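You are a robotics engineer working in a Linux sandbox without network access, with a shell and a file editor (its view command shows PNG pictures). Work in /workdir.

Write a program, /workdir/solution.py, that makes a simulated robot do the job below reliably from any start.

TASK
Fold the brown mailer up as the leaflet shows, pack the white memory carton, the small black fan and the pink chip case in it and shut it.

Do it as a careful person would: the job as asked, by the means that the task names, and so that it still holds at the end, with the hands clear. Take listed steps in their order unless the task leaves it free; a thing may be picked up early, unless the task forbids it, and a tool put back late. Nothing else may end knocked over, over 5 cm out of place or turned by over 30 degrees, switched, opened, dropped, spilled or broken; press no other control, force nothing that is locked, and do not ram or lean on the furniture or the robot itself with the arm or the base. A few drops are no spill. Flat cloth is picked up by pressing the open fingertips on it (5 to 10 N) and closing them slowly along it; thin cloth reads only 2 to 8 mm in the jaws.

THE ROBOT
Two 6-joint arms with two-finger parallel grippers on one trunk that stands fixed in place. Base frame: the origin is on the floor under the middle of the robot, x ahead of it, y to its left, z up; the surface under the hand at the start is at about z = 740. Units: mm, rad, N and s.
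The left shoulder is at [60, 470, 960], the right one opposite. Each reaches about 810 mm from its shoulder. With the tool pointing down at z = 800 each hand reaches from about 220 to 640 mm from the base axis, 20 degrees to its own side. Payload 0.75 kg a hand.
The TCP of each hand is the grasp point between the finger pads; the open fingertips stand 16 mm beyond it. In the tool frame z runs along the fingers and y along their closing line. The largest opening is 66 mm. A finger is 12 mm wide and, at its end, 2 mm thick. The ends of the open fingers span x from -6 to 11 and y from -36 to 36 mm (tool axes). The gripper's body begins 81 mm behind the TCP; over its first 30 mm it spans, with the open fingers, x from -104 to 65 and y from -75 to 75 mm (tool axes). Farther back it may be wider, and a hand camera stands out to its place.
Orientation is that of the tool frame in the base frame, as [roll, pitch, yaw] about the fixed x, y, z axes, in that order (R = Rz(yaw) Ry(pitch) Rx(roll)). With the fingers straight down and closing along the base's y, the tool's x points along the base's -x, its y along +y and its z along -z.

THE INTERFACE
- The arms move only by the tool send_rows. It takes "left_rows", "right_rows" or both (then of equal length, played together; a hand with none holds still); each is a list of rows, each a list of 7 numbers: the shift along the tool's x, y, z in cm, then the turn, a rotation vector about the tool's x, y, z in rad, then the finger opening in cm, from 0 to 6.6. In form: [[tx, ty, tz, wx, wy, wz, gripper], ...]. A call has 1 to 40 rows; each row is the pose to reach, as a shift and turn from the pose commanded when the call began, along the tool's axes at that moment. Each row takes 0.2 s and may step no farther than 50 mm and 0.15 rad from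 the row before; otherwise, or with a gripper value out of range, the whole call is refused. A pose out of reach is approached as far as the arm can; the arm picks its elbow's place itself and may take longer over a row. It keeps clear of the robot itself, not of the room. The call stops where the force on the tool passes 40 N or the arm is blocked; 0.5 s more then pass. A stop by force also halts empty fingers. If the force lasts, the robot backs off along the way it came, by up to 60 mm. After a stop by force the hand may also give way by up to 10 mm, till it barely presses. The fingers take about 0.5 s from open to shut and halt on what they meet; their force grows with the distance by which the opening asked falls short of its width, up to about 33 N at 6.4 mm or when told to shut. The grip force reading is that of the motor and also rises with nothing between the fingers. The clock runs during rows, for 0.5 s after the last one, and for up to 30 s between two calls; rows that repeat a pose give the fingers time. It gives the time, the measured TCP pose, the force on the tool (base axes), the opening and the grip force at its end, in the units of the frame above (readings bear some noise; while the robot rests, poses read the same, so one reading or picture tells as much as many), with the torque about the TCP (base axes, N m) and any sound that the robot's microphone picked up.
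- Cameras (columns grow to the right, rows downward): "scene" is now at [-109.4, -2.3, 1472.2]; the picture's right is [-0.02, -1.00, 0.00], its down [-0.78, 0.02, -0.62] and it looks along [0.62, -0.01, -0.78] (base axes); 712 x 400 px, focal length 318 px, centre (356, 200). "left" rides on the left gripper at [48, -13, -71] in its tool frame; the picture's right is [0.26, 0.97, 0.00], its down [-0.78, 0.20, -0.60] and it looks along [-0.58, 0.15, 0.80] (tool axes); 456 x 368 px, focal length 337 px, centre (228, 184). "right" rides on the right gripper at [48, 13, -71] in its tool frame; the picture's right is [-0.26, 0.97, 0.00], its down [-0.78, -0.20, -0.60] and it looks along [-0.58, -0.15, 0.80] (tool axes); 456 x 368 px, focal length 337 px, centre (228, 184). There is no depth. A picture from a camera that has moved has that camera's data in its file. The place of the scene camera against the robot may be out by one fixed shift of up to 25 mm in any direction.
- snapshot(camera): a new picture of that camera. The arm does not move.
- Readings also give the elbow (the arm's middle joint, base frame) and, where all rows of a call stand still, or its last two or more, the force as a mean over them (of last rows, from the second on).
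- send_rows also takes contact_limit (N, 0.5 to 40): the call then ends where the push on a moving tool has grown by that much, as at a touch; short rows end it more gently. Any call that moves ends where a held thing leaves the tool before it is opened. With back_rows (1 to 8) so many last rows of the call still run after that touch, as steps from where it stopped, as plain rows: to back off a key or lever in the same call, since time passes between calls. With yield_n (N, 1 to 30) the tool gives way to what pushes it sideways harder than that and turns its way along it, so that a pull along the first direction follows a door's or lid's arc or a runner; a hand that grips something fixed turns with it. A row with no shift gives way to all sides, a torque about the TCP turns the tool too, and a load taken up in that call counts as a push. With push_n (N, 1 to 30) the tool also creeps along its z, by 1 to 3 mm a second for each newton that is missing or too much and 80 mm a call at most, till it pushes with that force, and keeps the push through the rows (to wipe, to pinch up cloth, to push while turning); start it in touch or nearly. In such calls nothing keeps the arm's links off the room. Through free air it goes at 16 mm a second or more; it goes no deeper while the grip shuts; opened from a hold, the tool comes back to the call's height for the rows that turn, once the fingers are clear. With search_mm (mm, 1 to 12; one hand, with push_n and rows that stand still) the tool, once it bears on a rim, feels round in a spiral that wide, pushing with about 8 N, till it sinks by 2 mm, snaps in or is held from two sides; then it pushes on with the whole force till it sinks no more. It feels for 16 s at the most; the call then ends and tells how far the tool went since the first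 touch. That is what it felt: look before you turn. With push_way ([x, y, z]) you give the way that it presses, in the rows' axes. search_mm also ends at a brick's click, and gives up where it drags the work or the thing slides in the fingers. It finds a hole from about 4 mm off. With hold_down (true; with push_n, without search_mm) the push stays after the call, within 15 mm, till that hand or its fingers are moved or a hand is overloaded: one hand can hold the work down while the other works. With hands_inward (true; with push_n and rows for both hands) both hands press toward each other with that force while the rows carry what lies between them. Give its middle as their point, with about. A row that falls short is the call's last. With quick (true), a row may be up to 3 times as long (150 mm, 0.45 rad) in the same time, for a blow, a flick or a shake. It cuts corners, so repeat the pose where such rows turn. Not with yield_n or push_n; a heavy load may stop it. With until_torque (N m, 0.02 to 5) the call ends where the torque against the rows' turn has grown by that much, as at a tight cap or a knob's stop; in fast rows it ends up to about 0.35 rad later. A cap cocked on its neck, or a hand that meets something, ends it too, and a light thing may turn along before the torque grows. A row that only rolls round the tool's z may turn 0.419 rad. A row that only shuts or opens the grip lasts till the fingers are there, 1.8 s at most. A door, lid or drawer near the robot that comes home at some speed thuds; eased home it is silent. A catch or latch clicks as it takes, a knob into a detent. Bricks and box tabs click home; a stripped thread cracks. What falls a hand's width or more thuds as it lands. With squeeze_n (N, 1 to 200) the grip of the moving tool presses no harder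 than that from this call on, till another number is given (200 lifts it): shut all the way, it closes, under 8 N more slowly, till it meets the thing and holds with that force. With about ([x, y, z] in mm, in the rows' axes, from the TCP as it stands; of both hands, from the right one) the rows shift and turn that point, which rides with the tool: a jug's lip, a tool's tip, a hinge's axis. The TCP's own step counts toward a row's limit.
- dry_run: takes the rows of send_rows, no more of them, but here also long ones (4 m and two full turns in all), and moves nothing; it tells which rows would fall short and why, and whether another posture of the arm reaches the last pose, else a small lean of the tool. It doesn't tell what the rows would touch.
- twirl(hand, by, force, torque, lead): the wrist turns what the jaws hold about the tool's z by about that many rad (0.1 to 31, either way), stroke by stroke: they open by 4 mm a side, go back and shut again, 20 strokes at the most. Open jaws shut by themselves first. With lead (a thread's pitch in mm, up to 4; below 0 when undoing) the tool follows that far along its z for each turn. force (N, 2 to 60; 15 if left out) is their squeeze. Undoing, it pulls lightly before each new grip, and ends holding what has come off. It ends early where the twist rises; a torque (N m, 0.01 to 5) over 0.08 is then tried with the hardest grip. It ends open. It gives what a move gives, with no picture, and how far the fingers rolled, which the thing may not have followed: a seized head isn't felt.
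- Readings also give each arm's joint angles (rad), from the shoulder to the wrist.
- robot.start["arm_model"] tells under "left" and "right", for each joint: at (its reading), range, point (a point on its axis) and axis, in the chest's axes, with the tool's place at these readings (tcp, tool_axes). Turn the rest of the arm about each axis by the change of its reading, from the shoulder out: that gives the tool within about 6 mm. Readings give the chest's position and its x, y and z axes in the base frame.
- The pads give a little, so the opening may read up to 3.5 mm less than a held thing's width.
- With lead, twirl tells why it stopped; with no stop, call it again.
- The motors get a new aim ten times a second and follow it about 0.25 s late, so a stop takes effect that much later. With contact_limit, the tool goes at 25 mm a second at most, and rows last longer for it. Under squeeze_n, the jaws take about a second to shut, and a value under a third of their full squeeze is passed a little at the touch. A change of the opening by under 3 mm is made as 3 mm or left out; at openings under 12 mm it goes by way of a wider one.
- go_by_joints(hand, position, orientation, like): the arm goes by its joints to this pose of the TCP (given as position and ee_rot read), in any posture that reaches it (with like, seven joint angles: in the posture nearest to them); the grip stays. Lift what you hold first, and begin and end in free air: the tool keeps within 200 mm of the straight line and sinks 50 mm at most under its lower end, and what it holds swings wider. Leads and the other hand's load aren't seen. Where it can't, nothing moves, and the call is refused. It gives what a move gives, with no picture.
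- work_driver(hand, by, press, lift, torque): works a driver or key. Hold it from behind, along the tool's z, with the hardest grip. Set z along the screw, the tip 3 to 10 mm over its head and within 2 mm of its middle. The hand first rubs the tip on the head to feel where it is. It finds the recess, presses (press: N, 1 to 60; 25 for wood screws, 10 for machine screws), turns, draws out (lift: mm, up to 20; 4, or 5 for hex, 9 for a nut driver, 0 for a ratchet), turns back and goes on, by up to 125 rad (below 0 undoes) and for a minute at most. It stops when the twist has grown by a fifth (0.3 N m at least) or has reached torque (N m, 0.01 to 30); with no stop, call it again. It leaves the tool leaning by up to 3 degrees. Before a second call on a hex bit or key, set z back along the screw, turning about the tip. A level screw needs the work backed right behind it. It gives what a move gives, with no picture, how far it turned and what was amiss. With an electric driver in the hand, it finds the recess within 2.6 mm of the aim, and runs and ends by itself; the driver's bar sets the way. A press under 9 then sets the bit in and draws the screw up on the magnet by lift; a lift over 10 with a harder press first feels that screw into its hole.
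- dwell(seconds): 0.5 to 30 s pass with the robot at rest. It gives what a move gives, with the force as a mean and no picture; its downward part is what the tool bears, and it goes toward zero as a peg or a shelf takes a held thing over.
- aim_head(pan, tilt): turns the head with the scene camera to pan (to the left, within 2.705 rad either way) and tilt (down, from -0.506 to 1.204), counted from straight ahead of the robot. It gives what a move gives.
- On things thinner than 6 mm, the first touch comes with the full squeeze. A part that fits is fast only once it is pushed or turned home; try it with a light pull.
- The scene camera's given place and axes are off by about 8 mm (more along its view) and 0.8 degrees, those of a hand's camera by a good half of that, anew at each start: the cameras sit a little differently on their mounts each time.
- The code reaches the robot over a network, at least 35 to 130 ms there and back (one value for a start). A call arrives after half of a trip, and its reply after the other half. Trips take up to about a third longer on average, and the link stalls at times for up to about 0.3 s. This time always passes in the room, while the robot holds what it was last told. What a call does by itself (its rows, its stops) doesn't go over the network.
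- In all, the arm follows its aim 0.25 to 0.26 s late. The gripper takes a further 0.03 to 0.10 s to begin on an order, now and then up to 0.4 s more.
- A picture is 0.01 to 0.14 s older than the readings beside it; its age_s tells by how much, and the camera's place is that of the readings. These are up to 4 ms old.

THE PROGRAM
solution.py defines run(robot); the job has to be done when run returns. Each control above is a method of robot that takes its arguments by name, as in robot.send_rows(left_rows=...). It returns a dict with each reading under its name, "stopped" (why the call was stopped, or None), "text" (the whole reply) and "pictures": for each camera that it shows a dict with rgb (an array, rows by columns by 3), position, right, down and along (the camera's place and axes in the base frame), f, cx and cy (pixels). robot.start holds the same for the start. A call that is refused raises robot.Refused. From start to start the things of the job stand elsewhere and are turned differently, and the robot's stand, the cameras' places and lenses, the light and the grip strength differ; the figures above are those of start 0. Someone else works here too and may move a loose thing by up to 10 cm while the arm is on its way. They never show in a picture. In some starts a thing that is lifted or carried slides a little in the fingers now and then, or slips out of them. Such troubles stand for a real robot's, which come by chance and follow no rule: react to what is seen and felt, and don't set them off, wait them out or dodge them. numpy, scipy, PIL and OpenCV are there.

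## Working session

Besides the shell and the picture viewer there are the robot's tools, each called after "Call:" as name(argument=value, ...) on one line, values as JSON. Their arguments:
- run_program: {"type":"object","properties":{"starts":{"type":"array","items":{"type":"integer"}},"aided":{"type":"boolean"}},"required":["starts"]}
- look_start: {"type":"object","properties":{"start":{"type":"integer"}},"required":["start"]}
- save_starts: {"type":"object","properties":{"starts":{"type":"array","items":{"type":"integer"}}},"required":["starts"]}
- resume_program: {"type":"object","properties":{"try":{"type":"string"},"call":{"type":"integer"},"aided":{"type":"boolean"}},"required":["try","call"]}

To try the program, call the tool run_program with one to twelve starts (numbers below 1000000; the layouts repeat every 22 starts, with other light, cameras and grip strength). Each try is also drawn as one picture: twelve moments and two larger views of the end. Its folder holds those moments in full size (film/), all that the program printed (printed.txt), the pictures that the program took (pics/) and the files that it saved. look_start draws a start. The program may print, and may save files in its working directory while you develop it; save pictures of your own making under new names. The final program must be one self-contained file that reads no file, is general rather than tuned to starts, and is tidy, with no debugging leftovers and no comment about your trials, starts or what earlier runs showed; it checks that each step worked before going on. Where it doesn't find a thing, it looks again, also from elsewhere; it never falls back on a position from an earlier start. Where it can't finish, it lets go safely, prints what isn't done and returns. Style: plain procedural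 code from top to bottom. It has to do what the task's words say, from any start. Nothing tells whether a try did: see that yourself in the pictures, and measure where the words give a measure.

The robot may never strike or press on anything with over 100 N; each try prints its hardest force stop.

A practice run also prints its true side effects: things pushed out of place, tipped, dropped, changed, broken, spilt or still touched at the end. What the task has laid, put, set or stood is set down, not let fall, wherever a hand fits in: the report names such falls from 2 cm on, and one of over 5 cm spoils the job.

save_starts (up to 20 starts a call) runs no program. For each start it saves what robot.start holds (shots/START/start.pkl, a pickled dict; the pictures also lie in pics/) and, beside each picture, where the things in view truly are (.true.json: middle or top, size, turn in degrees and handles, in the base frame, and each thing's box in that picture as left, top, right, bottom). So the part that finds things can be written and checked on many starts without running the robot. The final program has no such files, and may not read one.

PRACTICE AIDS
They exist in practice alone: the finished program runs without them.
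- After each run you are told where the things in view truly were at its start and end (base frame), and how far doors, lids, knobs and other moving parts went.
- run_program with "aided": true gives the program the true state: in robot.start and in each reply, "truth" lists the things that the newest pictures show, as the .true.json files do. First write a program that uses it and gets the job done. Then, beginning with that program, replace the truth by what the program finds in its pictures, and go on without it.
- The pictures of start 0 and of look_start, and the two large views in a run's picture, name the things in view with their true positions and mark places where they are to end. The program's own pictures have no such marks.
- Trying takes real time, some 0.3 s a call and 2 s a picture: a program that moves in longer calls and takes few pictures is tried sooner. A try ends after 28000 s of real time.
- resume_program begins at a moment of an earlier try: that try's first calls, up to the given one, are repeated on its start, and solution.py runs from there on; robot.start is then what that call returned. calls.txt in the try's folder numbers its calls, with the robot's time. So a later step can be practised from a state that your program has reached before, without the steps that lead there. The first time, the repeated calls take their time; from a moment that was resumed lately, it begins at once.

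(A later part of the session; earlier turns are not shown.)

```bash
cd /workdir && cat src/d_look.py src/f_pack.py
```

```text
# ---------------------------------------------------------------- following the mailer

RIMS = {name: dashes(np.r_[outline, outline[:1]], 6) for name, outline in OUTLINES.items()}


def drawn(view, box, angles):
    """For each pixel, the number of the panel that shows there, or 0."""
    labels = np.zeros(view['light'].shape, np.uint8)
    shapes = [apply(box @ frame, OUTLINES[name]) for name, frame in folded(angles).items()]
    depths = [np.linalg.norm(shape.mean(0) - view['eye'][:3, 3]) + 20 * ('ear' in name) for name, shape in zip(PANELS, shapes)]
    for number in np.argsort(depths)[::-1]:
        cv2.fillPoly(labels, [(8 * project(view, view['eye'], shapes[number])).astype(np.int32)], int(number) + 1, shift=3)
    return labels


def agreement(views, box, angles):
    """The area (mm2) of card that a shape covers, less what it covers of the table and of unevenly lit card."""
    total = 0
    for view in views:
        labels = drawn(view, box, angles)
        shown = labels > 0
        labels, card, shade = labels[shown], view['card'][shown], np.log(view['light'][shown] + 5)
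        weight = np.maximum(card, 0)
        means = np.bincount(labels, shade * weight) / (np.bincount(labels, weight) + 1e-9)
        pixel = np.linalg.norm((view['eye'] - box)[:3, 3]) / view['f']
        total += (card - weight * np.minimum(1.5 * abs(shade - means[labels]), .8)).sum() * pixel ** 2
    return total


def scan_creases(views, box, angles, likely, names, turns):
    """Try each of these creases at other angles, keeping the best."""
    for name in sorted(names, key=CREASES.index):
        trials = [{**angles, name: angles[name] + turned} for turned in turns]
        if name == 'back':
            trials += [{**trial, 'lid': angles['lid'] - turned} for trial, turned in zip(trials, turns)]
        trials = [trial for trial in trials if trial[name] <= max(angles[name], 150 if name == 'back' else 106)]
        angles = max(trials, key=lambda trial: agreement(views, box, trial) - 4 * abs(trial[name] - likely[name]))
    return angles


def silhouette(view, box, angles):
    """The pieces of each panel's rim that show against the background, all running the same way round."""
    labels, rims = drawn(view, box, angles), {}
    for number, (name, frame) in enumerate(folded(angles).items(), 1):
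        C = inverse(box @ frame) @ view['eye']
        pieces = np.r_[RIMS[name], RIMS[name][:, ::-1]]
        uv = project(view, C, pieces)
        normal = (uv[:, 1] - uv[:, 0])[:, ::-1] * [-1, 1]
        normal /= np.linalg.norm(normal, axis=1)[:, None] + 1e-9
        inside, outside = (map_coordinates(labels, (uv[:, 0] + k * normal).T[::-1], order=0, cval=99) for k in (-1.5, 2.5))
        outward = np.sign(((project(view, C, pieces + Z) - uv)[:, 0] * normal).sum(1))
        rims[name] = (pieces + outward[:, None, None] * Z * CARD / 2)[(inside == number) & (outside == 0)]
    return rims


def fit_mailer(views, box, angles, likely, doubtful, radii):
    """Lay the mailer's silhouette on the card's edges, by its pose and all its creases."""
    def unpack(x):
        return box @ pose(turn(Z, x[2]), [x[0], x[1], 0]), dict(zip(CREASES, middle + x[3:]))

    def model(x):
        moved, bent = unpack(x)
        frames = folded(bent)
        return [project(view, inverse(moved) @ view['eye'], np.concatenate([apply(frames[name], rim[name]) for name in PANELS]))
                for view, rim in zip(views, rims)]

    def search(view):
        warmth = view['tint'] * view['light']
        return lambda pieces, radius: find_edges(warmth, abs(view['card']), pieces, radius * (1 + (view['camera'] in HANDS)), 8)
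    rims = [silhouette(view, box, angles) for view in views]
    middle = np.array([(angles if name in doubtful else likely)[name] for name in CREASES])
    spread = np.r_[20, 20, 6, [6 if name in doubtful else 1.2 for name in CREASES]]
    start = np.r_[0, 0, 0, [angles[name] for name in CREASES] - middle]
    return unpack(fit(model, [*map(search, views)], spread, radii, start)[0])


def bare_table(view, box, angles):
    """The area (mm2) that shows as table in a band just within the mailer's outline."""
    pixel = np.linalg.norm((view['eye'] - box)[:3, 3]) / view['f']
    within = cv2.distanceTransform((drawn(view, box, angles) > 0).astype(np.uint8), cv2.DIST_L2, 3) * pixel
    return ((view['card'] < -.5) & (abs(within - 10) < 5)).sum() * pixel ** 2


def fit_from(views, likely, doubtful):
    """The mailer's pose and creases that fit the pictures best, starting from likely angles."""
    box = NOW['box']
    for reach, turned in ((128, 36), (24, 6)):
        found = match_mailer(views[-1], box[:3, 3], reach, heading(box) + np.arange(-turned, turned + 1, 3), likely)[0]
        box = max((box, found), key=lambda box: agreement(views, box, likely))
    box, angles = fit_mailer(views, box, likely, likely, doubtful, (8, 5))
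    for turns, radii in ((range(-90, 91, 6), (5, 3)), (range(-6, 7, 2), (3, 2))):
        box, angles = fit_mailer(views, box, scan_creases(views, box, angles, likely, doubtful, turns), likely, doubtful, radii)
    return box, angles


def track(views, expected, doubtful):
    """Find the mailer in the pictures, be its creases as expected, as before or halfway; False if nothing fits."""
    changes = {name: likely - angle(name) for name, likely in expected.items()}
    fits = []
    for share in (1, .5, 0) if any(abs(change) > 30 for change in changes.values()) else (1,):
        likely = {name: angle(name) + share * changes.get(name, 0) for name in CREASES}
        box, angles = fit_from(views, likely, doubtful)
        if np.mean([bare_table(view, box, angles) for view in views]) < 600:
            fits.append((agreement(views, box, angles) + 400 * share, box, angles))
    if fits:
        _, NOW['box'], NOW['angles'] = max(fits, key=lambda entry: entry[0])
    return bool(fits)


def look(holder=None, **expected):
    """Bring the mailer's pose and its creases up to date; the creases just worked on come with their likely angles."""
    expected = {name.replace('_', ' '): angle for name, angle in expected.items()}
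    free = [hand for hand in HANDS if hand != holder]
    for attempt in attempts('the mailer does not look as it should'):
        for hand in free:
            park(hand, (80, 30, 130)[attempt])
        views = [picture(camera) for camera in (*free, 'scene')]
        if track(views, expected, CREASES if attempt == 2 else list(expected)):
            chart_obstacles(views[-1])
            return


def in_place():
    """Whether the scene camera still shows the mailer where it was."""
    return bare_table(picture('scene'), NOW['box'], NOW['angles']) < 400


def angle(name):
    return NOW['angles'][name]


# ---------------------------------------------------------------- room on the table

CHART = dict(corner=np.array([0., -600]), size=(225, 325), pitch=4.)


def chart_obstacles(scene):
    """Keep a map of the distance to the blue things on the table: the board and the cloth."""
    chart = from_above(scene, scene['tint'] < -.18, z=TABLE + 8, **CHART)
    _, patches, sizes, _ = cv2.connectedComponentsWithStats((chart > .5).astype(np.uint8))
    chart = (patches > 0) & (sizes[patches, cv2.CC_STAT_AREA] > 200)
    NOW['blue'] = NOW.get('blue', chart) | chart
    NOW['room'] = cv2.distanceTransform((~NOW['blue']).astype(np.uint8), cv2.DIST_L2, 5) * CHART['pitch']


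def near_edge(scene):
    """How far ahead of the robot the table is seen to begin."""
    lit = from_above(scene, scene['bright'], (150, -150), (70, 130), 3, TABLE).mean(0)
    return 150 + 3 * np.flatnonzero(np.r_[0, lit] < .5)[-1]


def spot(x, y, yaw, turns=(0,), nearer=(0, -10), **wrists):
    """The pose nearest to the wished one to which the mailer slides freely, and at which the wrists reach their work."""
    frames = folded(NOW['angles'])
    points = np.concatenate([apply(frames[name], RIMS[name][:, 0]) for name in PANELS])
    points = points[points[:, 2] < 30]
    margin = np.where(points[:, 1] > 0, 25, 8)
    here = np.r_[NOW['box'][:2, 3], heading(NOW['box'])]

    def room(where):
        cells = (apply(on_table(*where), points)[:, :2] - CHART['corner']) / CHART['pitch']
        return map_coordinates(NOW['room'], cells.T[::-1], order=1, mode='nearest')

    def cost(shift):
        goal = np.add((x, y, yaw), shift)
        crowding = sum(np.maximum(margin * share - room(here + (goal - here) * share), 0).sum() for share in (.4, .7, 1))
        overreach = sum(max(0, np.linalg.norm(apply(on_table(*goal), wrist) - ARM[hand]['points'][1]) - 582)
                        for hand, wrist in wrists.items())
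        return np.abs(shift) @ [4, 1, 4] + 3 * crowding + 100 * overreach
    shifts = [(dx, dy, turned) for dx in (10, *nearer) for dy in range(-64, 121, 8) for turned in turns]
    return on_table(*np.add((x, y, yaw), min(shifts, key=cost)))

# ---------------------------------------------------------------- packing

ITEMS = {
    'memory carton': dict(size=(92, 40, 17), colour=(205, 203, 195), label=(47, 31), print=(95, 115, 165), place=-39),
    'fan': dict(size=(50, 50, 16), colour=(48, 48, 48), label=(15, 15), print=(200, 195, 180), place=32),
    'chip case': dict(size=(61, 41, 16), colour=(205, 126, 146), label=(43, 24), print=(165, 155, 143), place=-5.5)}
ON_BOARD, ON_TABLE, IN_MAILER = (8, (105, 133, 152)), (0, (175, 175, 172)), (CARD, (120, 92, 66))
HUES = np.array([[.3, .3, .3], [3, -3, 0], [.8, .8, -1.6]]).T
HAND_BODY = np.array([(x, y, z) for x, half in ((-104, 28), (-34, 75), (24, 75), (63, 28))
                      for y in (-half, half) for z in (-78, -135)])


def match_top(view, item, ground, near, reach, yaws, pitch):
    """The score (1 at best), place and turn at which an item's top, with a little ground round it, fits a picture best."""
    half = int(np.hypot(*item['size'][:2]) / 2 / pitch) + 3
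    corner = np.asarray(near[:2]) - reach - half * pitch
    chart = from_above(view, view['rgb'] @ HUES, corner, [int(2 * reach / pitch) + 2 * half + 1] * 2, pitch,
                       TABLE + ground[0] + item['size'][2], cv2.BORDER_REPLICATE)
    grid, found = np.dstack(np.mgrid[-half:half + 1, -half:half + 1][::-1]) * pitch, []
    for yaw in yaws:
        def within(size, margin=0):
            beyond = (abs(grid @ turn(Z, yaw)[:2, :2]) - np.divide(size[:2], 2)).max(2, keepdims=True)
            return np.clip((margin - beyond) / pitch + .5, 0, 1)
        top, label = within(item['size']), within(item['label'])
        template = ((1 - top) * ground[1] + (top - label) * item['colour'] + label * item['print']) @ HUES
        weight = np.float32(within(item['size'], 6) > .5)
        template = np.float32(weight * (template - (weight * template).sum((0, 1)) / weight.sum()))
        sums = [cv2.matchTemplate(layer, weight, cv2.TM_CCORR) for layer in (*cv2.split(chart), (chart ** 2).sum(2))]
        spread = sums[3] - sum(total ** 2 for total in sums[:3]) / weight.sum() + 600 * weight.sum()
        scores = cv2.matchTemplate(chart, template, cv2.TM_CCORR) / np.sqrt(spread * (template ** 2).sum())
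        _, score, _, cell = cv2.minMaxLoc(scores)
        found.append((score, *(corner + (np.array(cell) + half) * pitch), yaw))
    return max(found)


def match_item(view, name, near, reach, grounds=(ON_BOARD, ON_TABLE)):
    """An item's pose (at its bottom) within reach of a point, on the ground that fits best, and its score."""
    found = []
    for ground in grounds:
        _, x, y, yaw = match_top(view, ITEMS[name], ground, near, reach, range(0, 180, 10), 3.)
        found.append((*match_top(view, ITEMS[name], ground, (x, y), 5, yaw + np.arange(-7.5, 8, 1.5), .8), ground[0]))
    score, x, y, yaw, height = max(found)
    return pose(turn(Z, yaw), [x, y, TABLE + height]), score


def sightings(name):
    """Where an item seems to lie, and how surely: to the scene camera, then to the right hand's from several places."""
    for _ in attempts('the %s is not to be found' % name, 2):
        stand_back()
        yield match_item(picture('scene'), name, [450, -250], 290)
        for y in (-330, -130, 30):
            swing('right', facing('right', [300, y, 1070], [430, y, TABLE]), grip=66, rest=2)
            yield match_item(picture('right'), name, [430, y], 200)


def way_into_box(name, grip):
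    """The right hand's poses from beside the mailer to an item's place in it."""
    place = ITEMS[name]['place']
    return [NOW['box'] @ pose(turn(Z, yaw), p) @ grip
            for yaw, p in ((-32, [-50, -200, 84]), (0, [3, place, 84]), (0, [3, place, CARD]))]


def choose_grip(name, item):
    """Of the ways to take an item across its width, the one that the arm follows best: the item's turn and the grip."""
    def strain(path):
        body = apply(path[-1], HAND_BODY)
        crowding = np.minimum(PLATE[0] - body[:, 0], PLATE[1] + 15 - body[:, 2]).max()
        return posture_for('right', path)[1] + max(0, crowding) / 2
    length, width, _ = ITEMS[name]['size']
    choices = []
    for tilt in (8, 13, 18, 23):
        grip = at(lean(0, tilt, 180), [0, 0, 6 + tilt / 12])
        setting_down = strain(way_into_box(name, grip))
        for turned in range(0, 360, 90 if length == width else 180):
            taking = item @ pose(turn(Z, turned), np.zeros(3)) @ grip
            detour = abs(heading(inverse(NOW['box']) @ item @ pose(turn(Z, turned), np.zeros(3))))
            choices.append((setting_down + strain([raised(taking, 80), taking]) + tilt / 20 + detour / 200, turned, grip))
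    return min(choices, key=lambda choice: choice[0])[1:]


def close_in(name, item):
    """Bring the hand's camera over an item, following it if it is moved; gives its pose and the grip, or None."""
    period = 90 if name == 'fan' else 180
    for _ in range(4):
        turned, grip = choose_grip(name, item)
        item = item @ pose(turn(Z, turned), np.zeros(3))
        hover = item @ grip @ pose(np.eye(3), [14, 0, -60])
        swing('right', raised(hover, 25), [item @ grip], grip=66, squeeze_n=200)
        place('right', hover, tolerance=3, rest=2)
        seen, score = match_item(picture('right'), name, item[:3, 3], 130)
        if score < .52:
            break
        twist = (heading(seen) - heading(item) + period / 2) % period - period / 2
        moved = np.linalg.norm((seen - item)[:2, 3])
        item = pose(turn(Z, heading(item) + twist), seen[:3, 3])
        if moved < 20 and abs(twist) < 20:
            return item, grip
        lift_clear('right')
    lift_clear('right')


def pick(name):
    """Shut the right hand on an item; gives the grip."""
    for item, score in sightings(name):
        found = close_in(name, item) if score > .42 else None
        if found:
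            item, grip = found
            place('right', raised(item @ grip, 22), tolerance=1.5, grip=min(66, ITEMS[name]['size'][1] + 20))
            place('right', item @ grip, tolerance=1.5, tries=2, step=10)
            set_grip('right', 0, rest=3)
            NOW['taken from'] = item @ grip
            return grip


def lift_clear(hand):
    low = TABLE + 110 - tip(hand)[2]
    if low > 0:
        lift(hand, low)


def make_room():
    """Open the fingers between the carton and the fan, to leave a gap for the chip case."""
    R = lean(0, 18, 180)
    place('right', [on_box(R, [6, -5.5, 80]), on_box(R, [6, -5.5, 30])], grip=0, tolerance=1.5)
    place('right', on_box(R, [6, -5.5, 10]), tolerance=1.5, tries=2, step=10)
    unload('right')
    for width in (20, 32, 42):
        set_grip('right', width, rest=2)
    set_grip('right', 24, rest=2)
    lift('right', 80, step=15)


def set_down(goal):
    place('right', raised(goal, 24), tolerance=1.5, step=15)
    move('right', goal, step=6, push=-2 * Z)
    unload('right')
    set_grip('right', min(66, ARM['right']['width'] + 6), rest=3)
    lift('right', 18, step=4, rest=0)
    lift('right', 67, step=15)


def lies_inside(name, grip):
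    """Whether the right hand's camera sees an item in the mailer."""
    over = NOW['box'] @ pose(np.eye(3), [8, 0, 95]) @ grip
    swing('right', way_into_box(name, grip)[0], [over], grip=66)
    move('right', over, rest=2)
    item, score = match_item(picture('right'), name, NOW['box'][:3, 3], 70, [IN_MAILER])
    return score > .5 and (abs(apply(inverse(NOW['box']), item[:3, 3])[:2]) < [45, 80]).all()


def pack(name):
    def held():
        return holds('right', ITEMS[name]['size'][1] - 6, ITEMS[name]['size'][1] + 4)
    for _ in attempts('the %s does not stay in the fingers' % name, 5):
        grip, near_mailer = pick(name), False
        if held():
            lift('right', 70, step=15)
        if held():
            swing('right', way_into_box(name, grip)[0], way_into_box(name, grip)[1:])
        if held() and not in_place():
            look('right')
        if held():
            near_mailer = True
            move('right', way_into_box(name, grip)[1], step=20)
        if held():
            set_down(way_into_box(name, grip)[2])
            return
        set_grip('right', 66, rest=2)
        lift_clear('right')
        if near_mailer and lies_inside(name, grip):
            return


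def let_go_of_wall(hand):
    set_grip(hand, 30, rest=2)
    leave(hand, [0, 0, 85], [-20, 80 * SIDES[hand], 40])


def take_wall(hand):
    R, v = lean(0, 0, 180), 94 * SIDES[hand]
    for _ in attempts('the %s wall does not stay in the fingers' % hand):
        swing(hand, on_box(R, [-10, v * 1.6, 130]), [on_box(R, [0, v, 40])], grip=34, squeeze_n=200)
        place(hand, [on_box(R, [0, v, 100]), on_box(R, [0, v, 75])], tolerance=2)
        move(hand, on_box(R, [0, v, 38]), step=12)
        set_grip(hand, 0, rest=3)
        if holds(hand, 5, 12):
            return
        let_go_of_wall(hand)
        look()


def pack_all():
    let_go_of_wall('right')
    park('right')
    carry('left', 360, 80, 44, 3, right=[-78, 36, 206])
    let_go_of_wall('left')
    look(front=87, back=88, lid=-12)
    pack('memory carton')
    pack('fan')
    make_room()
    pack('chip case')
    look()
```

```bash
cd /workdir && cat o s; cat dev/mk.py; cat dev/h2.py; cat tmp/ed.py
```

```text
#!/bin/bash
# o RUN_startN [from call] [to call]
cut -c1-${W:-150} /workdir/runs/$1/out.txt | awk -v a=${2:-0} -v b=${3:-99999} '$1>=a && $1<=b' | grep -vE "${X:-hold_down}"
#!/bin/bash
# s RUN [tail lines]: short view of all starts of a run
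for d in $(ls -d /workdir/runs/${1}*); do echo "== ${d##*/}"; grep -E "${P:-STOP|PACKED|HEARD|DONE}" $d/out.txt | sed 's/stopped in row//;s/the force on the tool passed its limit at 40 N.*/40N/;s/ar as the arm can: //' | cut -c1-${W:-130} | head -${H:-10}; tail -${2:-2} $d/out.txt | cut -c1-${W:-170}; done
# mk.py [aid=track,item] [extra files] [@run_start:call]: build solution.py (dev) = src/* + harness
import sys,pickle,glob,base64
S=None; AID=[]; src=''.join(open(f).read()+'\n' for f in sorted(glob.glob('/workdir/src/*.py')))+open('/workdir/dev/h2.py').read()
for a in sys.argv[1:]:
    if a[0]=='@':
        r,n=a[1:].split(':'); S=(int(n),pickle.load(open(f'/workdir/runs/{r}/states.pkl','rb'))[int(n)])
    elif a.startswith('aid='): AID=a[4:].split(',')
    else: src+=open(f'/workdir/dev/{a}.py').read()+'\n'
open('/workdir/solution.py','w').write(src+'AID=%r\nimport base64\nSTATE=pickle.loads(base64.b64decode(%r))\n'%(AID,base64.b64encode(pickle.dumps(S))))

# ======== dev harness 2: logs every move, keeps the looks; AID says which parts use the truth
import pickle, sys, time, os, traceback
np.set_printoptions(precision=1,suppress=True,linewidth=220)
DBG=dict(n=0,S={},A={},T={},G=np.eye(4),shown={},k=0,B=None)
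def say(*a): print(DBG['n'],*a,file=DBG['out'],flush=True)
def mine(n):
    n=n[13:].replace(' wall top',' top').replace(' wall','').replace(' flap','').replace('lid wing','wing'); return n
def short(n):
    w=n.split(); return {'front':'fw','back':'bw','lid':'lid','tuck':'tk'}.get(n) or w[0][0].upper()+w[1][0]
def note(r):
    for t in r.get('truth') or []:
        if 'now' in t and t['name'].startswith('brown'): DBG['A'][mine(t['name'])]=t['now']
        elif t['name']=='brown mailer': DBG['B']=pose(turn(Z,t['yaw']+90),[t['centre'][0],t['centre'][1],740]); DBG['m']=t
        else: DBG['T'][t['name']]=t
class Spy:
    def __init__(s,r): s.r=r; s.start=r.start; s.Refused=r.Refused
    def __getattr__(s,k):
        def f(**kw):
            keep(); r=getattr(s.r,k)(**kw); DBG['n']+=1; note(r)
            if k=='snapshot': DBG['shot']=r['pictures'][kw['camera']]
            if r.get('stopped') or 'short' in r['text']: say('STOP',where(),str(r.get('stopped'))[:90],[l[40:170] for l in r['text'].split('\n') if 'short' in l])
            for l in r['text'].split('\n'):
                if 'heard' in l: say('HEARD',l[-60:])
            return r
        return f
def keep(): DBG['S'][DBG['n']]=pickle.dumps((ARM,{k:v for k,v in NOW.items() if k not in('robot','reply','room','blue')},SEATS,DBG['G']))
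def where():
    f=sys._getframe(1)
    while f and f.f_code.co_name in('where','f','send','travel','move','place','lift','leave','set_grip','swing','wait','st','press','unload','carry','look','track','picture','match_item','sightings','attempts','<listcomp>'): f=f.f_back
    return '%s:%d'%(f.f_code.co_name,f.f_lineno-f.f_code.co_firstlineno)
def delta():
    d={k:v for k,v in DBG['A'].items() if abs(v-DBG['shown'].get(k,0))>=2.5}; DBG['shown'].update(d)
    return ' '.join('%s=%.0f'%(short(k),v) for k,v in d.items())
def slip():
    if DBG['B'] is None: return ''
    E=inverse(NOW['box'])@DBG['G']@DBG['B']; e=(round(E[0,3]),round(E[1,3]),round(heading(E)),DBG['m']['tilt'])
    return 'box%d,%d,%d,t%d'%e if max(map(abs,e))>1 else ''
def st(h,tag=''):
    if 'box' not in NOW: return
    B=NOW['box']; r=NOW['reply']
    say(where()+tag,h[0],'%.0f,%.0f,%.0f'%tuple(apply(inverse(B),tip(h))),'g%.1f/%.0f'%(r[h+'_gripper_width'],r[h+'_grasp_force']),'F%.0f,%.0f,%.0f'%tuple(np.array(r[h+'_force'])@B[:3,:3]),delta(),slip())
def send(commands,*a,_f=send,**o):
    r=_f(commands,*a,**o); DBG['h']=list(commands)[0]; w=where()
    quiet=sys._getframe(1).f_code.co_name=='travel' and 'place' in [sys._getframe(k).f_code.co_name for k in (2,3)]
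    if not quiet and (not w.startswith(('park','stand_back','calib')) or delta_pending()): st(DBG['h'])
    return r
def delta_pending(): return any(abs(v-DBG['shown'].get(k,0))>=2.5 for k,v in DBG['A'].items())
def place(hand,path,_f=place,**o):
    r=_f(hand,path,**o); st(hand,'e%.1f'%r); return r
def wait(seconds,_f=wait): _f(seconds); st(DBG['h'],'w')
def picture(camera,_f=picture):
    v=_f(camera); s=dict(DBG['shot']); s['rgb']=cv2.imencode('.png',s['rgb'])[1]; v['shot']=s; return v
def dump(kind,views,**k):
    DBG['k']+=1
    pickle.dump(dict(kind=kind,where=where(),n=DBG['n'],shots=[(v['camera'],v['shot']) for v in views],ARM=ARM,SEATS=SEATS,box=NOW.get('box'),angles=dict(NOW.get('angles',{})),
        true_box=None if DBG['B'] is None else DBG['G']@DBG['B'],true_angles=dict(DBG['A']),things=DBG['T'],G=DBG['G'],tilt=DBG.get('m',{}).get('tilt'),**k),open('look%03d.pkl'%DBG['k'],'wb'))
def calibrate(_f=calibrate):
    _f()
    if DBG['B'] is not None: DBG['G']=NOW['box']@inverse(DBG['B'])
    say('CAL t',NOW['reply']['t'],NOW['box'][:2,3],round(heading(NOW['box']),1),'G',None if DBG['B'] is None else ((NOW['box']-DBG['B'])[:2,3],round(heading(DBG['G']),1)),*[np.degrees(ARM[h]['offset']) for h in HANDS])
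def track(views,expected,doubtful,*a,_f=track,**k):
    dump('look',views,doubtful=doubtful,expected=expected); before=slip(); r=True; t=time.time()
    if 'track' in AID: NOW['box']=DBG['G']@DBG['B']; NOW['angles'].update(DBG['A'])
    else: r=_f(views,expected,doubtful,*a,**k)
    err=' '.join('%s%+.0f'%(short(n),angle(n)-v) for n,v in DBG['A'].items() if abs(angle(n)-v)>4)
    say('LOOK',DBG['k'],where(),'t%.0f'%NOW['reply']['t'],'(%.0f,%.0f,%.0f)'%(*NOW['box'][:2,3],heading(NOW['box'])),'was',before,' '.join('%s=%.0f'%(short(n),angle(n)) for n in doubtful),'| err',slip(),err,r,'%.0fs'%(time.time()-t)); return r
def true_item(name):
    t=[t for k,t in DBG['T'].items() if name in k]
    return DBG['G']@pose(turn(Z,t[0]['yaw']),[*t[0]['centre'][:2],t[0]['foot_top_z'][0]]) if t else None
def match_item(view,name,near,reach,*a,_f=match_item):
    dump('item',[view],name=name,near=near,reach=reach); T=true_item(name)
    M,s=(T,1) if 'item' in AID else _f(view,name,near,reach,*a)
    say('ITEM',DBG['k'],where(),name,M[:3,3],round(heading(M)),'%.2f'%s,'err',None if T is None else ((M-T)[:3,3],round((heading(M)-heading(T)+45)%90-45))); return M,s
def pack(name,_f=pack):
    _f(name); v=picture('right'); dump('packed',[v],name=name)
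    if DBG['B'] is not None: say('PACKED',*['%s %s %.0f t%s'%(n[0],(inverse(DBG['G']@DBG['B'])@true_item(n))[:3,3],heading(inverse(DBG['G']@DBG['B'])@true_item(n)),[t['tilt'] for k,t in DBG['T'].items() if n in k][0]) for n in ITEMS if true_item(n) is not None])
def let_go(_f=let_go):
    e=sys.exc_info(); say('GIVEUP',e[1],[f.name for f in traceback.extract_tb(e[2])][1:]); _f()
def run(robot,_f=globals().get('run')):
    DBG['out']=open('out.txt','w'); note(robot.start); robot=Spy(robot)
    try:
        if STATE:
            DBG['n']=STATE[0]; a,n,s,DBG['G']=pickle.loads(STATE[1]); ARM.update(a); NOW.update(n); SEATS.update(s); NOW['robot']=robot; NOW['reply']=robot.start
            if 'left_position' in robot.start: take_readings(robot.start)
            chart_obstacles(picture('scene')); resume()
        elif 'do_job' in globals(): connect(robot,robot.start); do_job()
        else: _f(robot)
    except GiveUp as e: say('GIVEUP',e,[f.name for f in traceback.extract_tb(sys.exc_info()[2])][1:]); print('GIVEUP',e)
    finally:
        say('END t',NOW['reply']['t'],' '.join('%s=%.0f'%(short(k),v) for k,v in DBG['A'].items())); keep(); pickle.dump(DBG['S'],open('states.pkl','wb'))
def sub(f,a,b):
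    f='/workdir/'+f
    s=open(f).read(); assert s.count(a)==1,(f,a,s.count(a)); open(f,'w').write(s.replace(a,b))
```

```bash
cd /workdir && for s in 34 41 23; do echo == $s; grep -n "hold_wall" runs/079_start$s/out.txt | head -1; a=$(grep "hold_wall" runs/079_start$s/out.txt | head -1 | cut -d' ' -f1); W=140 ./o 079_start$s $a $((a+36)); done
```

```text
== 34
287:413 hold_wall:6 r 2,-162,106 g56.0/0 F3,1,3  
413 hold_wall:6 r 2,-162,106 g56.0/0 F3,1,3  
414 hold_wall:7e0.8 r 1,-113,54 g56.0/0 F-5,-5,5  
415 hold_wall:8 r 1,-94,55 g56.0/0 F-4,-7,5  box0,10,0,t0
416 hold_wall:10 r 2,-107,84 g56.0/0 F6,6,-6  box0,3,0,t0
421 hold_wall:11e1.7 r 0,-95,80 g56.0/0 F6,4,-6  box0,3,0,t0
422 hold_wall:12 r -4,-100,56 g56.0/0 F-5,-5,4 lid=-12 box0,6,0,t0
423 fold_tuck:6 l 85,85,261 g56.0/0 F-9,2,-2  box0,6,0,t0
424 fold_tuck:7e1.1 l 82,30,198 g56.0/0 F-14,10,-4  box0,6,0,t0
425 fold_tuck:8 l 83,30,198 g2.0/33 F-4,5,0 tk=7 box1,6,0,t0
426 fold_tuck:10 l 83,29,174 g1.8/33 F-4,8,7 bw=90 lid=-16 tk=102 box14,5,0,t0
427 fold_tuck:11 l -20,32,159 g1.8/33 F2,-1,3 lid=34 tk=50 box11,9,0,t0
428 fold_tuck:12 l -22,32,158 g40.0/0 F2,-2,1 lid=25 box11,9,0,t0
429 fold_tuck:13 l -65,31,165 g39.8/0 F2,-7,-6 lid=7 box11,9,0,t0
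430 fold_tuck:14 l -66,30,240 g39.8/0 F1,1,-6  box11,9,0,t0
433 LOOK 34 fold_tuck:15 t998 (409,105,1) was box11,9,0,t0 lid=7 tk=50 | err box-1,2,0,t0  True 2s
434 steer_lid:12 l 45,35,241 g53.8/0 F-9,8,-4  box-1,2,0,t0
435 steer_lid:13e0.9 l 47,36,204 g53.8/0 F-10,8,-3  box-1,2,0,t0
436 steer_lid:14 l -19,34,86 g53.8/0 F6,-7,-2 lid=73 tk=68 box20,-1,-4,t0
437 steer_lid:16 l -25,35,83 g54.2/1 F-6,5,1 tk=61 box21,-1,-4,t0
438 steer_lid:17 l -30,35,88 g66.1/0 F-6,5,1 tk=52 box18,0,-3,t0
439 steer_lid:18 l -35,36,68 g65.5/0 F1,1,18 fw=90 lid=87 tk=35 box17,0,-3,t0
440 steer_lid:19 l -37,36,134 g66.1/0 F0,-0,-4 lid=50 tk=43 box14,1,-2,t0
441 leave_wall:1 r -12,-207,136 g56.0/0 F7,3,-5  box14,1,-2,t0
442 park:3 l -51,237,226 g66.1/0 F7,-3,2 lid=45 box14,1,-2,t0
446 LOOK 35 shut:22 t1028 (423,105,-1) was box14,1,-2,t0 lid=44 tk=45 bw=92 | err   True 4s
447 hold_wall:6 r 1,-162,106 g56.0/0 F1,1,2  
448 hold_wall:7e1.4 r 0,-112,55 g56.0/0 F-5,-6,5  
449 hold_wall:8 r 1,-94,54 g56.0/0 F-5,-7,5  box-1,10,0,t0
== 41
280:409 hold_wall:6 r 0,-161,106 g55.9/0 F2,2,2  
409 hold_wall:6 r 0,-161,106 g55.9/0 F2,2,2  
410 hold_wall:7e1.2 r 0,-112,55 g55.9/0 F-6,-5,5  
411 hold_wall:8 r 1,-94,55 g55.9/0 F-4,-5,4  box-1,7,0,t0
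412 hold_wall:10 r 1,-108,84 g55.9/0 F7,4,-5  
415 hold_wall:11e1.0 r 1,-95,78 g55.9/0 F1,1,3  
416 hold_wall:12 r -3,-100,55 g55.9/0 F-5,-4,4  box-1,4,0,t0
417 fold_tuck:6 l 87,84,265 g55.9/0 F-9,4,-2  box-1,4,0,t0
418 fold_tuck:7e0.8 l 85,30,199 g55.9/0 F-13,11,-4  box-1,4,0,t0
419 fold_tuck:8 l 84,29,199 g1.9/33 F-14,10,-0 tk=7 box3,4,0,t0
420 fold_tuck:10 l 82,30,175 g1.9/33 F-3,6,7 lid=-15 tk=101 box16,3,1,t0
421 fold_tuck:11 l -20,31,161 g1.9/33 F3,-1,3 lid=33 tk=50 box14,5,1,t2
422 fold_tuck:12 l -21,31,160 g40.0/0 F2,-1,2 lid=24 box14,5,1,t0
423 fold_tuck:13 l -65,30,165 g39.7/0 F3,-6,-6 lid=6 box14,5,1,t0
424 fold_tuck:14 l -66,29,240 g39.7/0 F0,-0,-5  box14,5,1,t0
427 LOOK 34 fold_tuck:15 t992 (425,103,2) was box14,5,1,t0 lid=6 tk=49 | err box-2,3,0,t0  True 2s
428 steer_lid:12 l 49,35,244 g53.7/0 F-9,9,-4  box-2,3,0,t0
429 steer_lid:13e1.7 l 50,36,207 g53.7/0 F-11,9,-4  box-2,3,0,t0
430 steer_lid:14 l -20,34,84 g54.0/0 F4,-7,-1 lid=74 tk=65 box19,-1,-5,t0
431 steer_lid:16 l -25,34,84 g54.0/0 F-7,8,3 tk=60 box20,-1,-5,t0
432 steer_lid:17 l -30,34,89 g65.9/0 F-6,6,2 lid=71 tk=51 box18,-1,-5,t0
433 steer_lid:18 l -37,36,68 g65.6/0 F0,2,15 lid=87 tk=38 box18,-1,-4,t0
434 steer_lid:19 l -36,34,134 g65.9/0 F-0,0,-5 lid=50 tk=42 box16,0,-4,t0
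435 leave_wall:1 r -19,-204,134 g55.9/0 F7,4,-5  box16,0,-4,t0
436 park:3 l -48,237,227 g65.9/0 F8,-2,2 lid=46 box16,0,-4,t0
440 LOOK 35 shut:22 t1020 (442,102,-2) was box16,0,-4,t0 lid=40 tk=53 bw=93 | err box-1,2,0,t0 lid-6 tk+11 True 3s
441 hold_wall:6 r 0,-163,105 g55.9/0 F0,0,2  box-1,2,0,t0
442 hold_wall:7e1.0 r 1,-113,55 g55.9/0 F-7,-6,4  box-1,2,0,t0
443 hold_wall:8 r 2,-94,55 g55.9/0 F-7,-7,5  box-1,8,0,t0
444 hold_wall:10 r 1,-107,84 g55.9/0 F7,6,-7  
445 hold_wall:11e0.6 r 0,-95,79 g55.9/0 F-6,-7,4  
== 23
305:454 hold_wall:6 r -1,-160,105 g55.4/0 F2,-0,3  
454 hold_wall:6 r -1,-160,105 g55.4/0 F2,-0,3  
455 hold_wall:7e1.6 r -1,-112,55 g55.4/0 F-5,-5,4  
456 hold_wall:8 r 0,-94,54 g55.4/0 F-6,-7,5  box0,8,0,t0
457 hold_wall:10 r 0,-107,85 g55.4/0 F7,6,-6  
458 hold_wall:11e0.7 r -0,-95,78 g55.4/0 F-6,-6,4  
459 hold_wall:12 r -0,-95,70 g55.4/0 F-5,-6,12  
460 fold_tuck:6 l 84,85,265 g56.2/0 F-10,3,-3  
461 fold_tuck:7e0.8 l 82,30,199 g56.2/0 F-14,11,-4  
462 fold_tuck:8 l 82,30,198 g1.8/33 F0,0,4 tk=8 
463 fold_tuck:10 l 81,29,172 g1.8/33 F-4,8,7 bw=90 lid=-22 tk=107 
464 fold_tuck:11 l -22,31,164 g1.8/33 F-0,0,6 lid=31 tk=56 
465 fold_tuck:12 l -22,32,159 g40.0/0 F0,1,3 lid=22 
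466 fold_tuck:13 l -66,31,165 g40.0/0 F3,-6,-6 lid=7 
467 fold_tuck:14 l -66,30,240 g40.0/0 F0,-2,-4  
470 LOOK 36 fold_tuck:15 t1012 (406,100,0) was  lid=7 tk=52 | err   True 4s
471 steer_lid:12 l 48,34,243 g54.0/0 F-9,8,-4  
472 steer_lid:13e0.9 l 49,34,205 g54.0/0 F-10,9,-3  
473 steer_lid:14 l -23,34,84 g54.4/2 F1,-5,-1 lid=72 tk=104 box2,2,-1,t0
474 steer_lid:16 l -24,35,83 g54.0/0 F-6,5,2 tk=101 box3,2,-2,t0
475 steer_lid:17 l -31,35,88 g65.9/0 F-6,7,1  box3,2,-2,t0
476 steer_lid:18 l -37,36,63 g65.9/0 F2,0,8 lid=91 tk=88 box3,2,-2,t0
477 steer_lid:19 l -38,35,131 g65.9/0 F0,-0,-6  box3,3,-2,t0
478 leave_wall:1 r 0,-199,135 g55.4/0 F6,3,-5  box3,3,-2,t0
483 LOOK 37 shut:22 t1041 (411,101,-2) was box3,3,-2,t0 lid=90 tk=90 bw=92 | err box-2,2,0,t0  True 3s
483 END t 1041.2 Ro=90 Rf=90 fw=89 Rt=81 Ri=98 Rb=90 bw=91 Lo=90 Rw=93 lid=91 Li=99 Lt=80 Lb=90 Lw=94 tk=88 Lf=90
```

```bash
cd /workdir && for s in 23 28 29 31 34 35 36 38 39 40 41; do echo -n "$s: "; grep "hold_wall" runs/079_start$s/out.txt | head -6 | awk '{printf "%s %s | ", $4, $NF}'; echo; done; a=$(grep "stand_lid_up" runs/079_start37/out.txt | head -1 | cut -d' ' -f1); W=140 ./o 079_start37 $a $((a+70))
```

```text
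23: -1,-160,105 F2,-0,3 | -1,-112,55 F-5,-5,4 | 0,-94,54 box0,8,0,t0 | 0,-107,85 F7,6,-6 | -0,-95,78 F-6,-6,4 | -0,-95,70 F-5,-6,12 | 
28: 1,-162,105 box-1,-2,0,t0 | 2,-113,55 box-1,-2,0,t0 | 2,-95,55 box-1,6,0,t0 | 2,-108,85 F7,4,-8 | -1,-94,79 F-6,-5,5 | 2,-96,71 F-5,-5,13 | 
29: 2,-161,104 box-1,2,0,t0 | 0,-114,53 box-1,2,0,t0 | 1,-95,54 box-1,7,-1,t0 | 1,-107,85 F7,4,-7 | 1,-95,78 F-6,-5,5 | 2,-95,72 F-4,-4,13 | 
31: -1,-162,106 box2,1,0,t0 | 1,-113,56 box2,1,0,t0 | 1,-95,55 box2,8,0,t0 | 1,-108,84 box2,1,0,t0 | -0,-95,79 box2,1,0,t0 | 2,-95,72 box2,1,0,t0 | 
34: 2,-162,106 F3,1,3 | 1,-113,54 F-5,-5,5 | 1,-94,55 box0,10,0,t0 | 2,-107,84 box0,3,0,t0 | 0,-95,80 box0,3,0,t0 | -4,-100,56 box0,6,0,t0 | 
35: 0,-161,106 box-2,1,-1,t0 | 1,-114,56 box-2,1,-1,t0 | 2,-96,56 box-2,6,-1,t0 | 1,-109,83 box-2,1,-1,t0 | -1,-95,78 box-2,1,-1,t0 | -0,-96,72 box-2,1,-1,t0 | 
36: 3,-162,108 F1,1,2 | 1,-114,56 F-7,-6,5 | 1,-95,55 box0,6,0,t0 | 1,-109,85 F6,5,-6 | 1,-96,80 F4,3,-6 | -3,-100,57 box0,2,0,t0 | 
38: -0,-163,106 box-3,2,0,t0 | 1,-115,56 box-3,2,0,t0 | 2,-95,56 box-3,7,-1,t0 | 1,-107,84 box-3,1,-1,t0 | -0,-95,79 box-3,1,-1,t0 | 0,-95,72 box-3,1,-1,t0 | 
39: 2,-163,103 box-2,-1,0,t0 | -0,-112,54 box-2,-1,0,t0 | 1,-95,54 box-2,5,-1,t0 | 2,-107,85 box-2,-1,-1,t0 | -1,-95,80 box-2,-1,-1,t0 | 2,-95,71 box-2,-1,-1,t0 | 
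40: 1,-162,106 F1,-0,2 | 0,-113,55 F-5,-5,5 | 1,-95,55 box0,7,-1,t0 | 1,-108,84 F6,5,-6 | -0,-95,78 F-4,-3,3 | 1,-95,71 F-4,-4,12 | 
41: 0,-161,106 F2,2,2 | 0,-112,55 F-6,-5,5 | 1,-94,55 box-1,7,0,t0 | 1,-108,84 F7,4,-5 | 1,-95,78 F1,1,3 | -3,-100,55 box-1,4,0,t0 | 
81 stand_lid_up:8 l 204,105,81 g49.8/0 F-12,3,0  
82 stand_lid_up:9e1.8 l 204,104,18 g49.8/0 F2,0,2  
83 stand_lid_up:10 l 99,115,80 g50.1/1 F8,-3,-1 Lw=6 lid=88 
84 stand_lid_up:12 l 123,49,96 g49.8/0 F-6,5,-0 Lw=1 lid=80 box2,0,-2,t0
85 stand_lid_up:13 l 124,49,97 g2.0/26 F-2,2,1 lid=91 box2,0,-1,t0
86 stand_lid_up:14 r 10,-116,82 g65.8/0 F4,6,-4  box1,-2,-1,t0
87 crease_front:5 l 235,41,97 g2.2/26 F-12,7,1 lid=87 box101,18,-13,t0
90 LOOK 4 crease_front:6 t211 (390,155,-15) was box-5,-7,1,t0 bw=2 lid=86 | err   True 1s
96 crease_front:8 l 35,53,251 g3.1/26 F15,-0,4 fw=56 bw=5 lid=29 box-27,-1,0,t57
97 crease_front:9w l 34,53,251 g3.1/26 F11,0,2  box-28,-1,0,t57
98 crease_front:10 r -111,-89,76 g0.0/21 F2,10,-4 fw=31 bw=1 lid=34 box-61,-9,0,t49
99 crease_front:11 l 122,49,96 g2.5/26 F8,-1,15 lid=86 box-7,-5,0,t0
102 LOOK 5 crease_front:12 t240 (381,152,-14) was box-7,-5,0,t0 fw=31 bw=1 lid=85 | err   True 3s
103 raise_back:1 l 107,69,97 g2.0/26 F12,-4,2 lid=90 box-9,4,6,t0
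106 LOOK 6 raise_back:2 t246 (372,159,-9) was box5,-1,0,t0 bw=1 lid=89 | err   True 1s
112 raise_back:5 l 70,56,156 g8.7/26 F19,-0,7 bw=68 lid=26 tk=-20 box-2,1,1,t0
113 raise_back:7 l 44,55,147 g12.0/26 F15,2,8 bw=63 lid=50 tk=-32 box-2,1,1,t0
114 raise_back:10 r -69,-170,138 g66.1/0 F5,9,-4 bw=41 lid=44 tk=-13 box-75,-11,3,t1
115 raise_back:11 l 20,50,133 g4.5/26 F12,-4,3 bw=31 lid=66 box-77,-11,3,t0
118 LOOK 7 raise_back:12 t268 (295,160,-5) was box-77,-11,3,t0 bw=34 lid=60 | err  lid-6 tk+11 True 4s
119 raise_back:1 l 173,50,131 g2.0/26 F-11,5,-1 lid=53 tk=-7 box40,12,-7,t0
121 LOOK 8 raise_back:2 t273 (335,169,-11) was box-33,4,-3,t0 bw=31 lid=50 | err  tk+4 True 1s
127 raise_back:5 l 68,54,153 g9.2/26 F16,-0,6 bw=58 lid=45 tk=-29 
128 raise_back:7 l 44,54,146 g10.6/26 F15,1,7 lid=58 tk=-35 
129 raise_back:7 l 43,54,145 g10.6/26 F15,1,9  
130 raise_back:10 r -69,-170,136 g66.1/0 F2,9,-2 bw=32 lid=44 tk=-9 box-100,-13,1,t2
131 raise_back:11 l 16,52,125 g2.0/26 F9,-4,1 bw=17 lid=66 box-117,-6,0,t1
134 LOOK 9 raise_back:12 t295 (221,186,-11) was box-117,-6,0,t1 bw=22 lid=60 | err  fw+4 bw+5 lid-6 tk+4 True 3s
135 raise_back:1 l 279,58,133 g2.0/26 F-14,4,-1 bw=26 lid=57 box151,-4,2,t1
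138 LOOK 10 raise_back:2 t302 (371,154,-8) was box1,-6,0,t1 bw=32 lid=50 | err box-2,0,0,t1 bw+6 lid-7 True 1s
144 raise_back:5 l 65,54,155 g8.1/26 F18,-3,4 bw=56 lid=48 tk=-30 
145 raise_back:7 l 41,54,141 g9.8/26 F14,0,4 bw=52 lid=69 tk=-40 
146 raise_back:7 l 39,54,139 g10.1/26 F11,1,4  
147 raise_back:7 l 39,54,138 g10.1/26 F12,1,7 lid=73 
148 raise_back:7 l 39,54,138 g10.1/26 F5,2,4  
149 raise_back:10 r -70,-169,138 g66.1/0 F3,9,-3 bw=26 lid=54 tk=-12 box-99,-9,1,t1
150 raise_back:11 l 14,52,118 g2.5/26 F10,-5,3 bw=8 lid=79 box-114,-4,1,t1
```

```bash
cd /workdir && for s in 23 28 29 31 34 35 36 38 39 40 41; do echo -n "$s: "; grep -E "stand_lid_up:13|pinch_standing_lid:4" runs/079_start$s/out.txt | awk '{printf "%s %s | ", $4, $5}'; grep -E "raise_back:(5|7|11)" runs/079_start$s/out.txt | awk '{printf "%s %s %s %s | ", substr($2,12), $5,$6,$7}'; grep -E "LOOK.*overfold" runs/079_start$s/out.txt | grep -o "bw=[0-9]*"; done; a=$(grep "raise_back" runs/079_start31/out.txt | head -1 | cut -d' ' -f1); W=120 ./o 079_start31 $a $((a+45))
```

```text
23: 126,49,96 g2.2/32 | 5 g2.5/33 F16,2,5 bw=108 | 7 g2.2/33 F17,2,14 bw=116 | 11 g2.2/32 F5,-1,12 bw=137 | bw=95
28: 124,50,96 g1.8/32 | 5 g2.8/33 F16,1,4 bw=104 | 7 g2.1/32 F17,0,14 bw=115 | 11 g2.1/32 F5,-3,11 bw=136 | bw=96
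29: 124,51,96 g2.0/34 | 5 g2.7/33 F17,1,6 bw=105 | 7 g2.1/33 F17,2,12 bw=116 | 11 g2.0/33 F6,-4,12 bw=136 | bw=93
31: 117,62,86 g2.2/32 | 5 g2.9/33 F17,3,-2 bw=108 | 7 g2.6/33 F13,7,4 bw=120 | 7 g2.6/33 F12,7,4  | 7 g2.6/33 F5,9,5  | 7 g2.6/33 F10,9,10  | 11 g1.9/33 F5,-0,10 bw=136 | bw=91
34: 126,51,95 g2.3/33 | 5 g2.7/33 F15,5,5 bw=104 | 7 g2.2/33 F17,4,13 bw=114 | 11 g2.2/33 F5,-1,11 bw=135 | bw=95
35: 123,49,95 g1.8/33 | 5 g2.8/33 F17,0,5 bw=107 | 7 g2.3/33 F17,-0,13 bw=117 | 11 g1.8/33 F8,-2,13 bw=137 | bw=94
36: 125,52,94 g2.1/32 | 5 g2.7/32 F17,3,6 bw=102 | 7 g2.2/32 F17,2,10 bw=116 | 11 g1.9/32 F7,-2,10 bw=134 | bw=95
38: 124,50,94 g2.4/28 | 5 g3.0/30 F20,2,4 bw=104 | 7 g3.0/30 F19,3,14 fw=24 | 11 g2.4/29 F6,-1,10 bw=132 | bw=93
39: 125,49,98 g1.9/33 | 5 g3.1/33 F11,2,4 bw=98 | 7 g2.2/33 F16,-1,14 bw=115 | 11 g1.9/33 F6,-2,12 bw=136 | bw=94
40: 124,51,96 g2.1/32 | 5 g2.9/32 F16,4,5 bw=104 | 7 g2.1/32 F18,4,13 bw=116 | 11 g2.1/31 F6,-1,12 bw=136 | bw=95
41: 124,49,96 g1.9/33 | 5 g2.7/33 F15,-2,5 bw=102 | 7 g2.2/33 F16,-3,13 bw=116 | 11 g1.9/33 F7,-3,12 bw=137 | bw=95
109 raise_back:1 l 106,88,94 g1.9/33 F8,-2,-3  box-9,12,6,t1
112 LOOK 6 raise_back:2 t239 (371,218,-7) was box5,-4,1,t1 bw=10 lid=80 | err  bw+6 lid-5 True 2s
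121 raise_back:5 l 63,63,147 g2.9/33 F17,3,-2 bw=108 lid=-34 
122 raise_back:7 l 40,64,143 g2.6/33 F13,7,4 bw=120 lid=-38 Rw=-9 
123 raise_back:7 l 40,64,143 g2.6/33 F12,7,4  
124 raise_back:7 l 39,65,142 g2.6/33 F5,9,5  
125 raise_back:7 l 39,66,140 g2.6/33 F10,9,10  
126 raise_back:10 r -71,-170,139 g66.0/0 F3,9,-3 lid=-42 Rw=-1 box-12,-11,2,t0
127 raise_back:11 l 12,55,130 g1.9/33 F5,-0,10 bw=136 lid=-54 box-12,-11,1,t0
130 LOOK 7 raise_back:12 t267 (355,210,-6) was box-12,-11,1,t0 bw=133 lid=-50 | err box2,0,0,t0 lid+4 True 3s
131 overfold_back:2 l 2,56,129 g1.9/33 F7,2,7 lid=-46 Lb=-3 box-6,-9,1,t0
132 overfold_back:4 l -8,54,127 g1.9/33 F4,5,11 bw=139 lid=-42 Lb=-6 box-7,-10,1,t0
133 overfold_back:5w l -8,54,127 g1.9/33 F3,4,8  box-7,-10,1,t0
134 overfold_back:4 l -15,53,124 g1.9/33 F3,5,19 bw=142 Lb=-11 box-7,-10,1,t0
135 overfold_back:5w l -17,53,122 g1.9/32 F1,5,12 Lb=-18 box-7,-11,1,t0
136 overfold_back:4 l -21,53,119 g1.9/33 F1,4,25 bw=147 Lb=-22 box-7,-11,1,t0
137 overfold_back:5w l -23,53,117 g1.9/33 F-2,6,16 lid=-46 Lb=-30 box-7,-11,1,t0
138 overfold_back:4 l -23,53,115 g1.9/33 F-4,7,31 bw=151 lid=-48 Lb=-34 box-7,-11,1,t0
139 overfold_back:5w l -27,53,105 g1.9/33 F-1,2,16 bw=161 lid=-59 Lb=-74 box-7,-11,1,t0
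140 overfold_back:8w l -28,53,105 g2.2/33 F-2,2,16  box-7,-11,1,t0
141 overfold_back:9 l 65,50,149 g1.9/33 F-8,3,0 bw=92 lid=-15 Rb=-42 Lb=-42 box-8,-14,0,t1
142 overfold_back:10 l 66,50,150 g66.0/0 F-4,1,1  box-8,-14,0,t0
143 overfold_back:11 l 13,210,167 g66.0/0 F8,-2,-0  box-8,-14,0,t0
149 LOOK 8 overfold_back:12 t319 (345,197,-7) was box-8,-14,0,t0 bw=91 lid=-15 Lb=-45 Rb=-43 | err   True 5s
```

```bash
cd /workdir && for s in 34 31; do echo == $s; a=$(grep "STOP" runs/079_start$s/out.txt | head -1 | cut -d' ' -f1); X=zzz W=170 ./o 079_start$s $((a-9)) $((a+8)); done
```

```text
== 34
57 hold_down:6 r 62,26,72 g66.1/0 F-4,-9,3  
59 hold_down:6e1.4 r 61,25,15 g66.1/0 F4,6,-1  
60 hold_down:6 r 60,21,10 g66.1/0 F-5,-11,25  
61 hold_down:6 r 60,21,10 g66.1/0 F-1,-6,20  
62 crack_lid:6 l 196,98,64 g66.1/0 F-10,5,0  
63 crack_lid:6e1.3 l 197,98,9 g66.1/0 F2,-0,3  
64 crack_lid:6 l 195,99,2 g65.5/0 F-5,3,10  
65 crack_lid:6 l 195,99,2 g65.5/0 F-5,3,5  
66 STOP crack_lid:7 stopped in row 9 (right hand): the force on the tool passed its limit at 40 N (the reading []
66 crack_lid:7 l 191,99,2 g66.1/0 F-6,4,0  
67 crack_lid:8 l 149,96,69 g66.1/0 F12,-2,-3 Lw=6 lid=36 box-17,-10,3,t0
68 crack_lid:9 l 167,97,118 g66.1/0 F-10,6,-1 Lw=1 lid=10 box-17,-11,3,t0
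69 crack_lid:10 r 11,-55,81 g66.1/0 F3,9,-4  box-17,-11,3,t0
== 31
83 hold_down:6e1.3 r 61,-33,17 g66.0/0 F-3,-4,2  
84 hold_down:6 r 60,-37,8 g66.0/0 F-0,-0,20  
85 hold_down:6 r 60,-37,8 g66.0/0 F-1,-2,13  
86 stand_lid_up:8 l 202,106,83 g49.9/0 F-11,4,-0  
87 stand_lid_up:9e1.9 l 201,106,17 g49.9/0 F-1,-0,4  
88 stand_lid_up:10 l 98,114,80 g50.4/1 F9,-1,-2 lid=89 Lw=6 
89 STOP stand_lid_up:12 stopped in row 9 (right hand): the force on the tool passed its limit at 40 N (the reading []
89 stand_lid_up:12 l 117,59,85 g50.2/1 F7,-4,-1 lid=84 Lw=1 box6,-1,-2,t0
90 stand_lid_up:13 l 117,62,86 g2.2/32 F6,-3,4 lid=88 box-6,-7,2,t0
91 stand_lid_up:14 r 11,-116,79 g66.0/0 F4,9,-4  box-6,-7,2,t0
92 crease_front:5 l 232,69,89 g1.9/33 F-10,3,2  box98,29,-11,t0
96 LOOK 4 crease_front:6 t206 (388,216,-13) was box-5,-10,3,t0 bw=5 lid=85 | err   True 1s
97 hold_down:6 r -81,-51,73 g0.0/24 F-0,-13,3  
```

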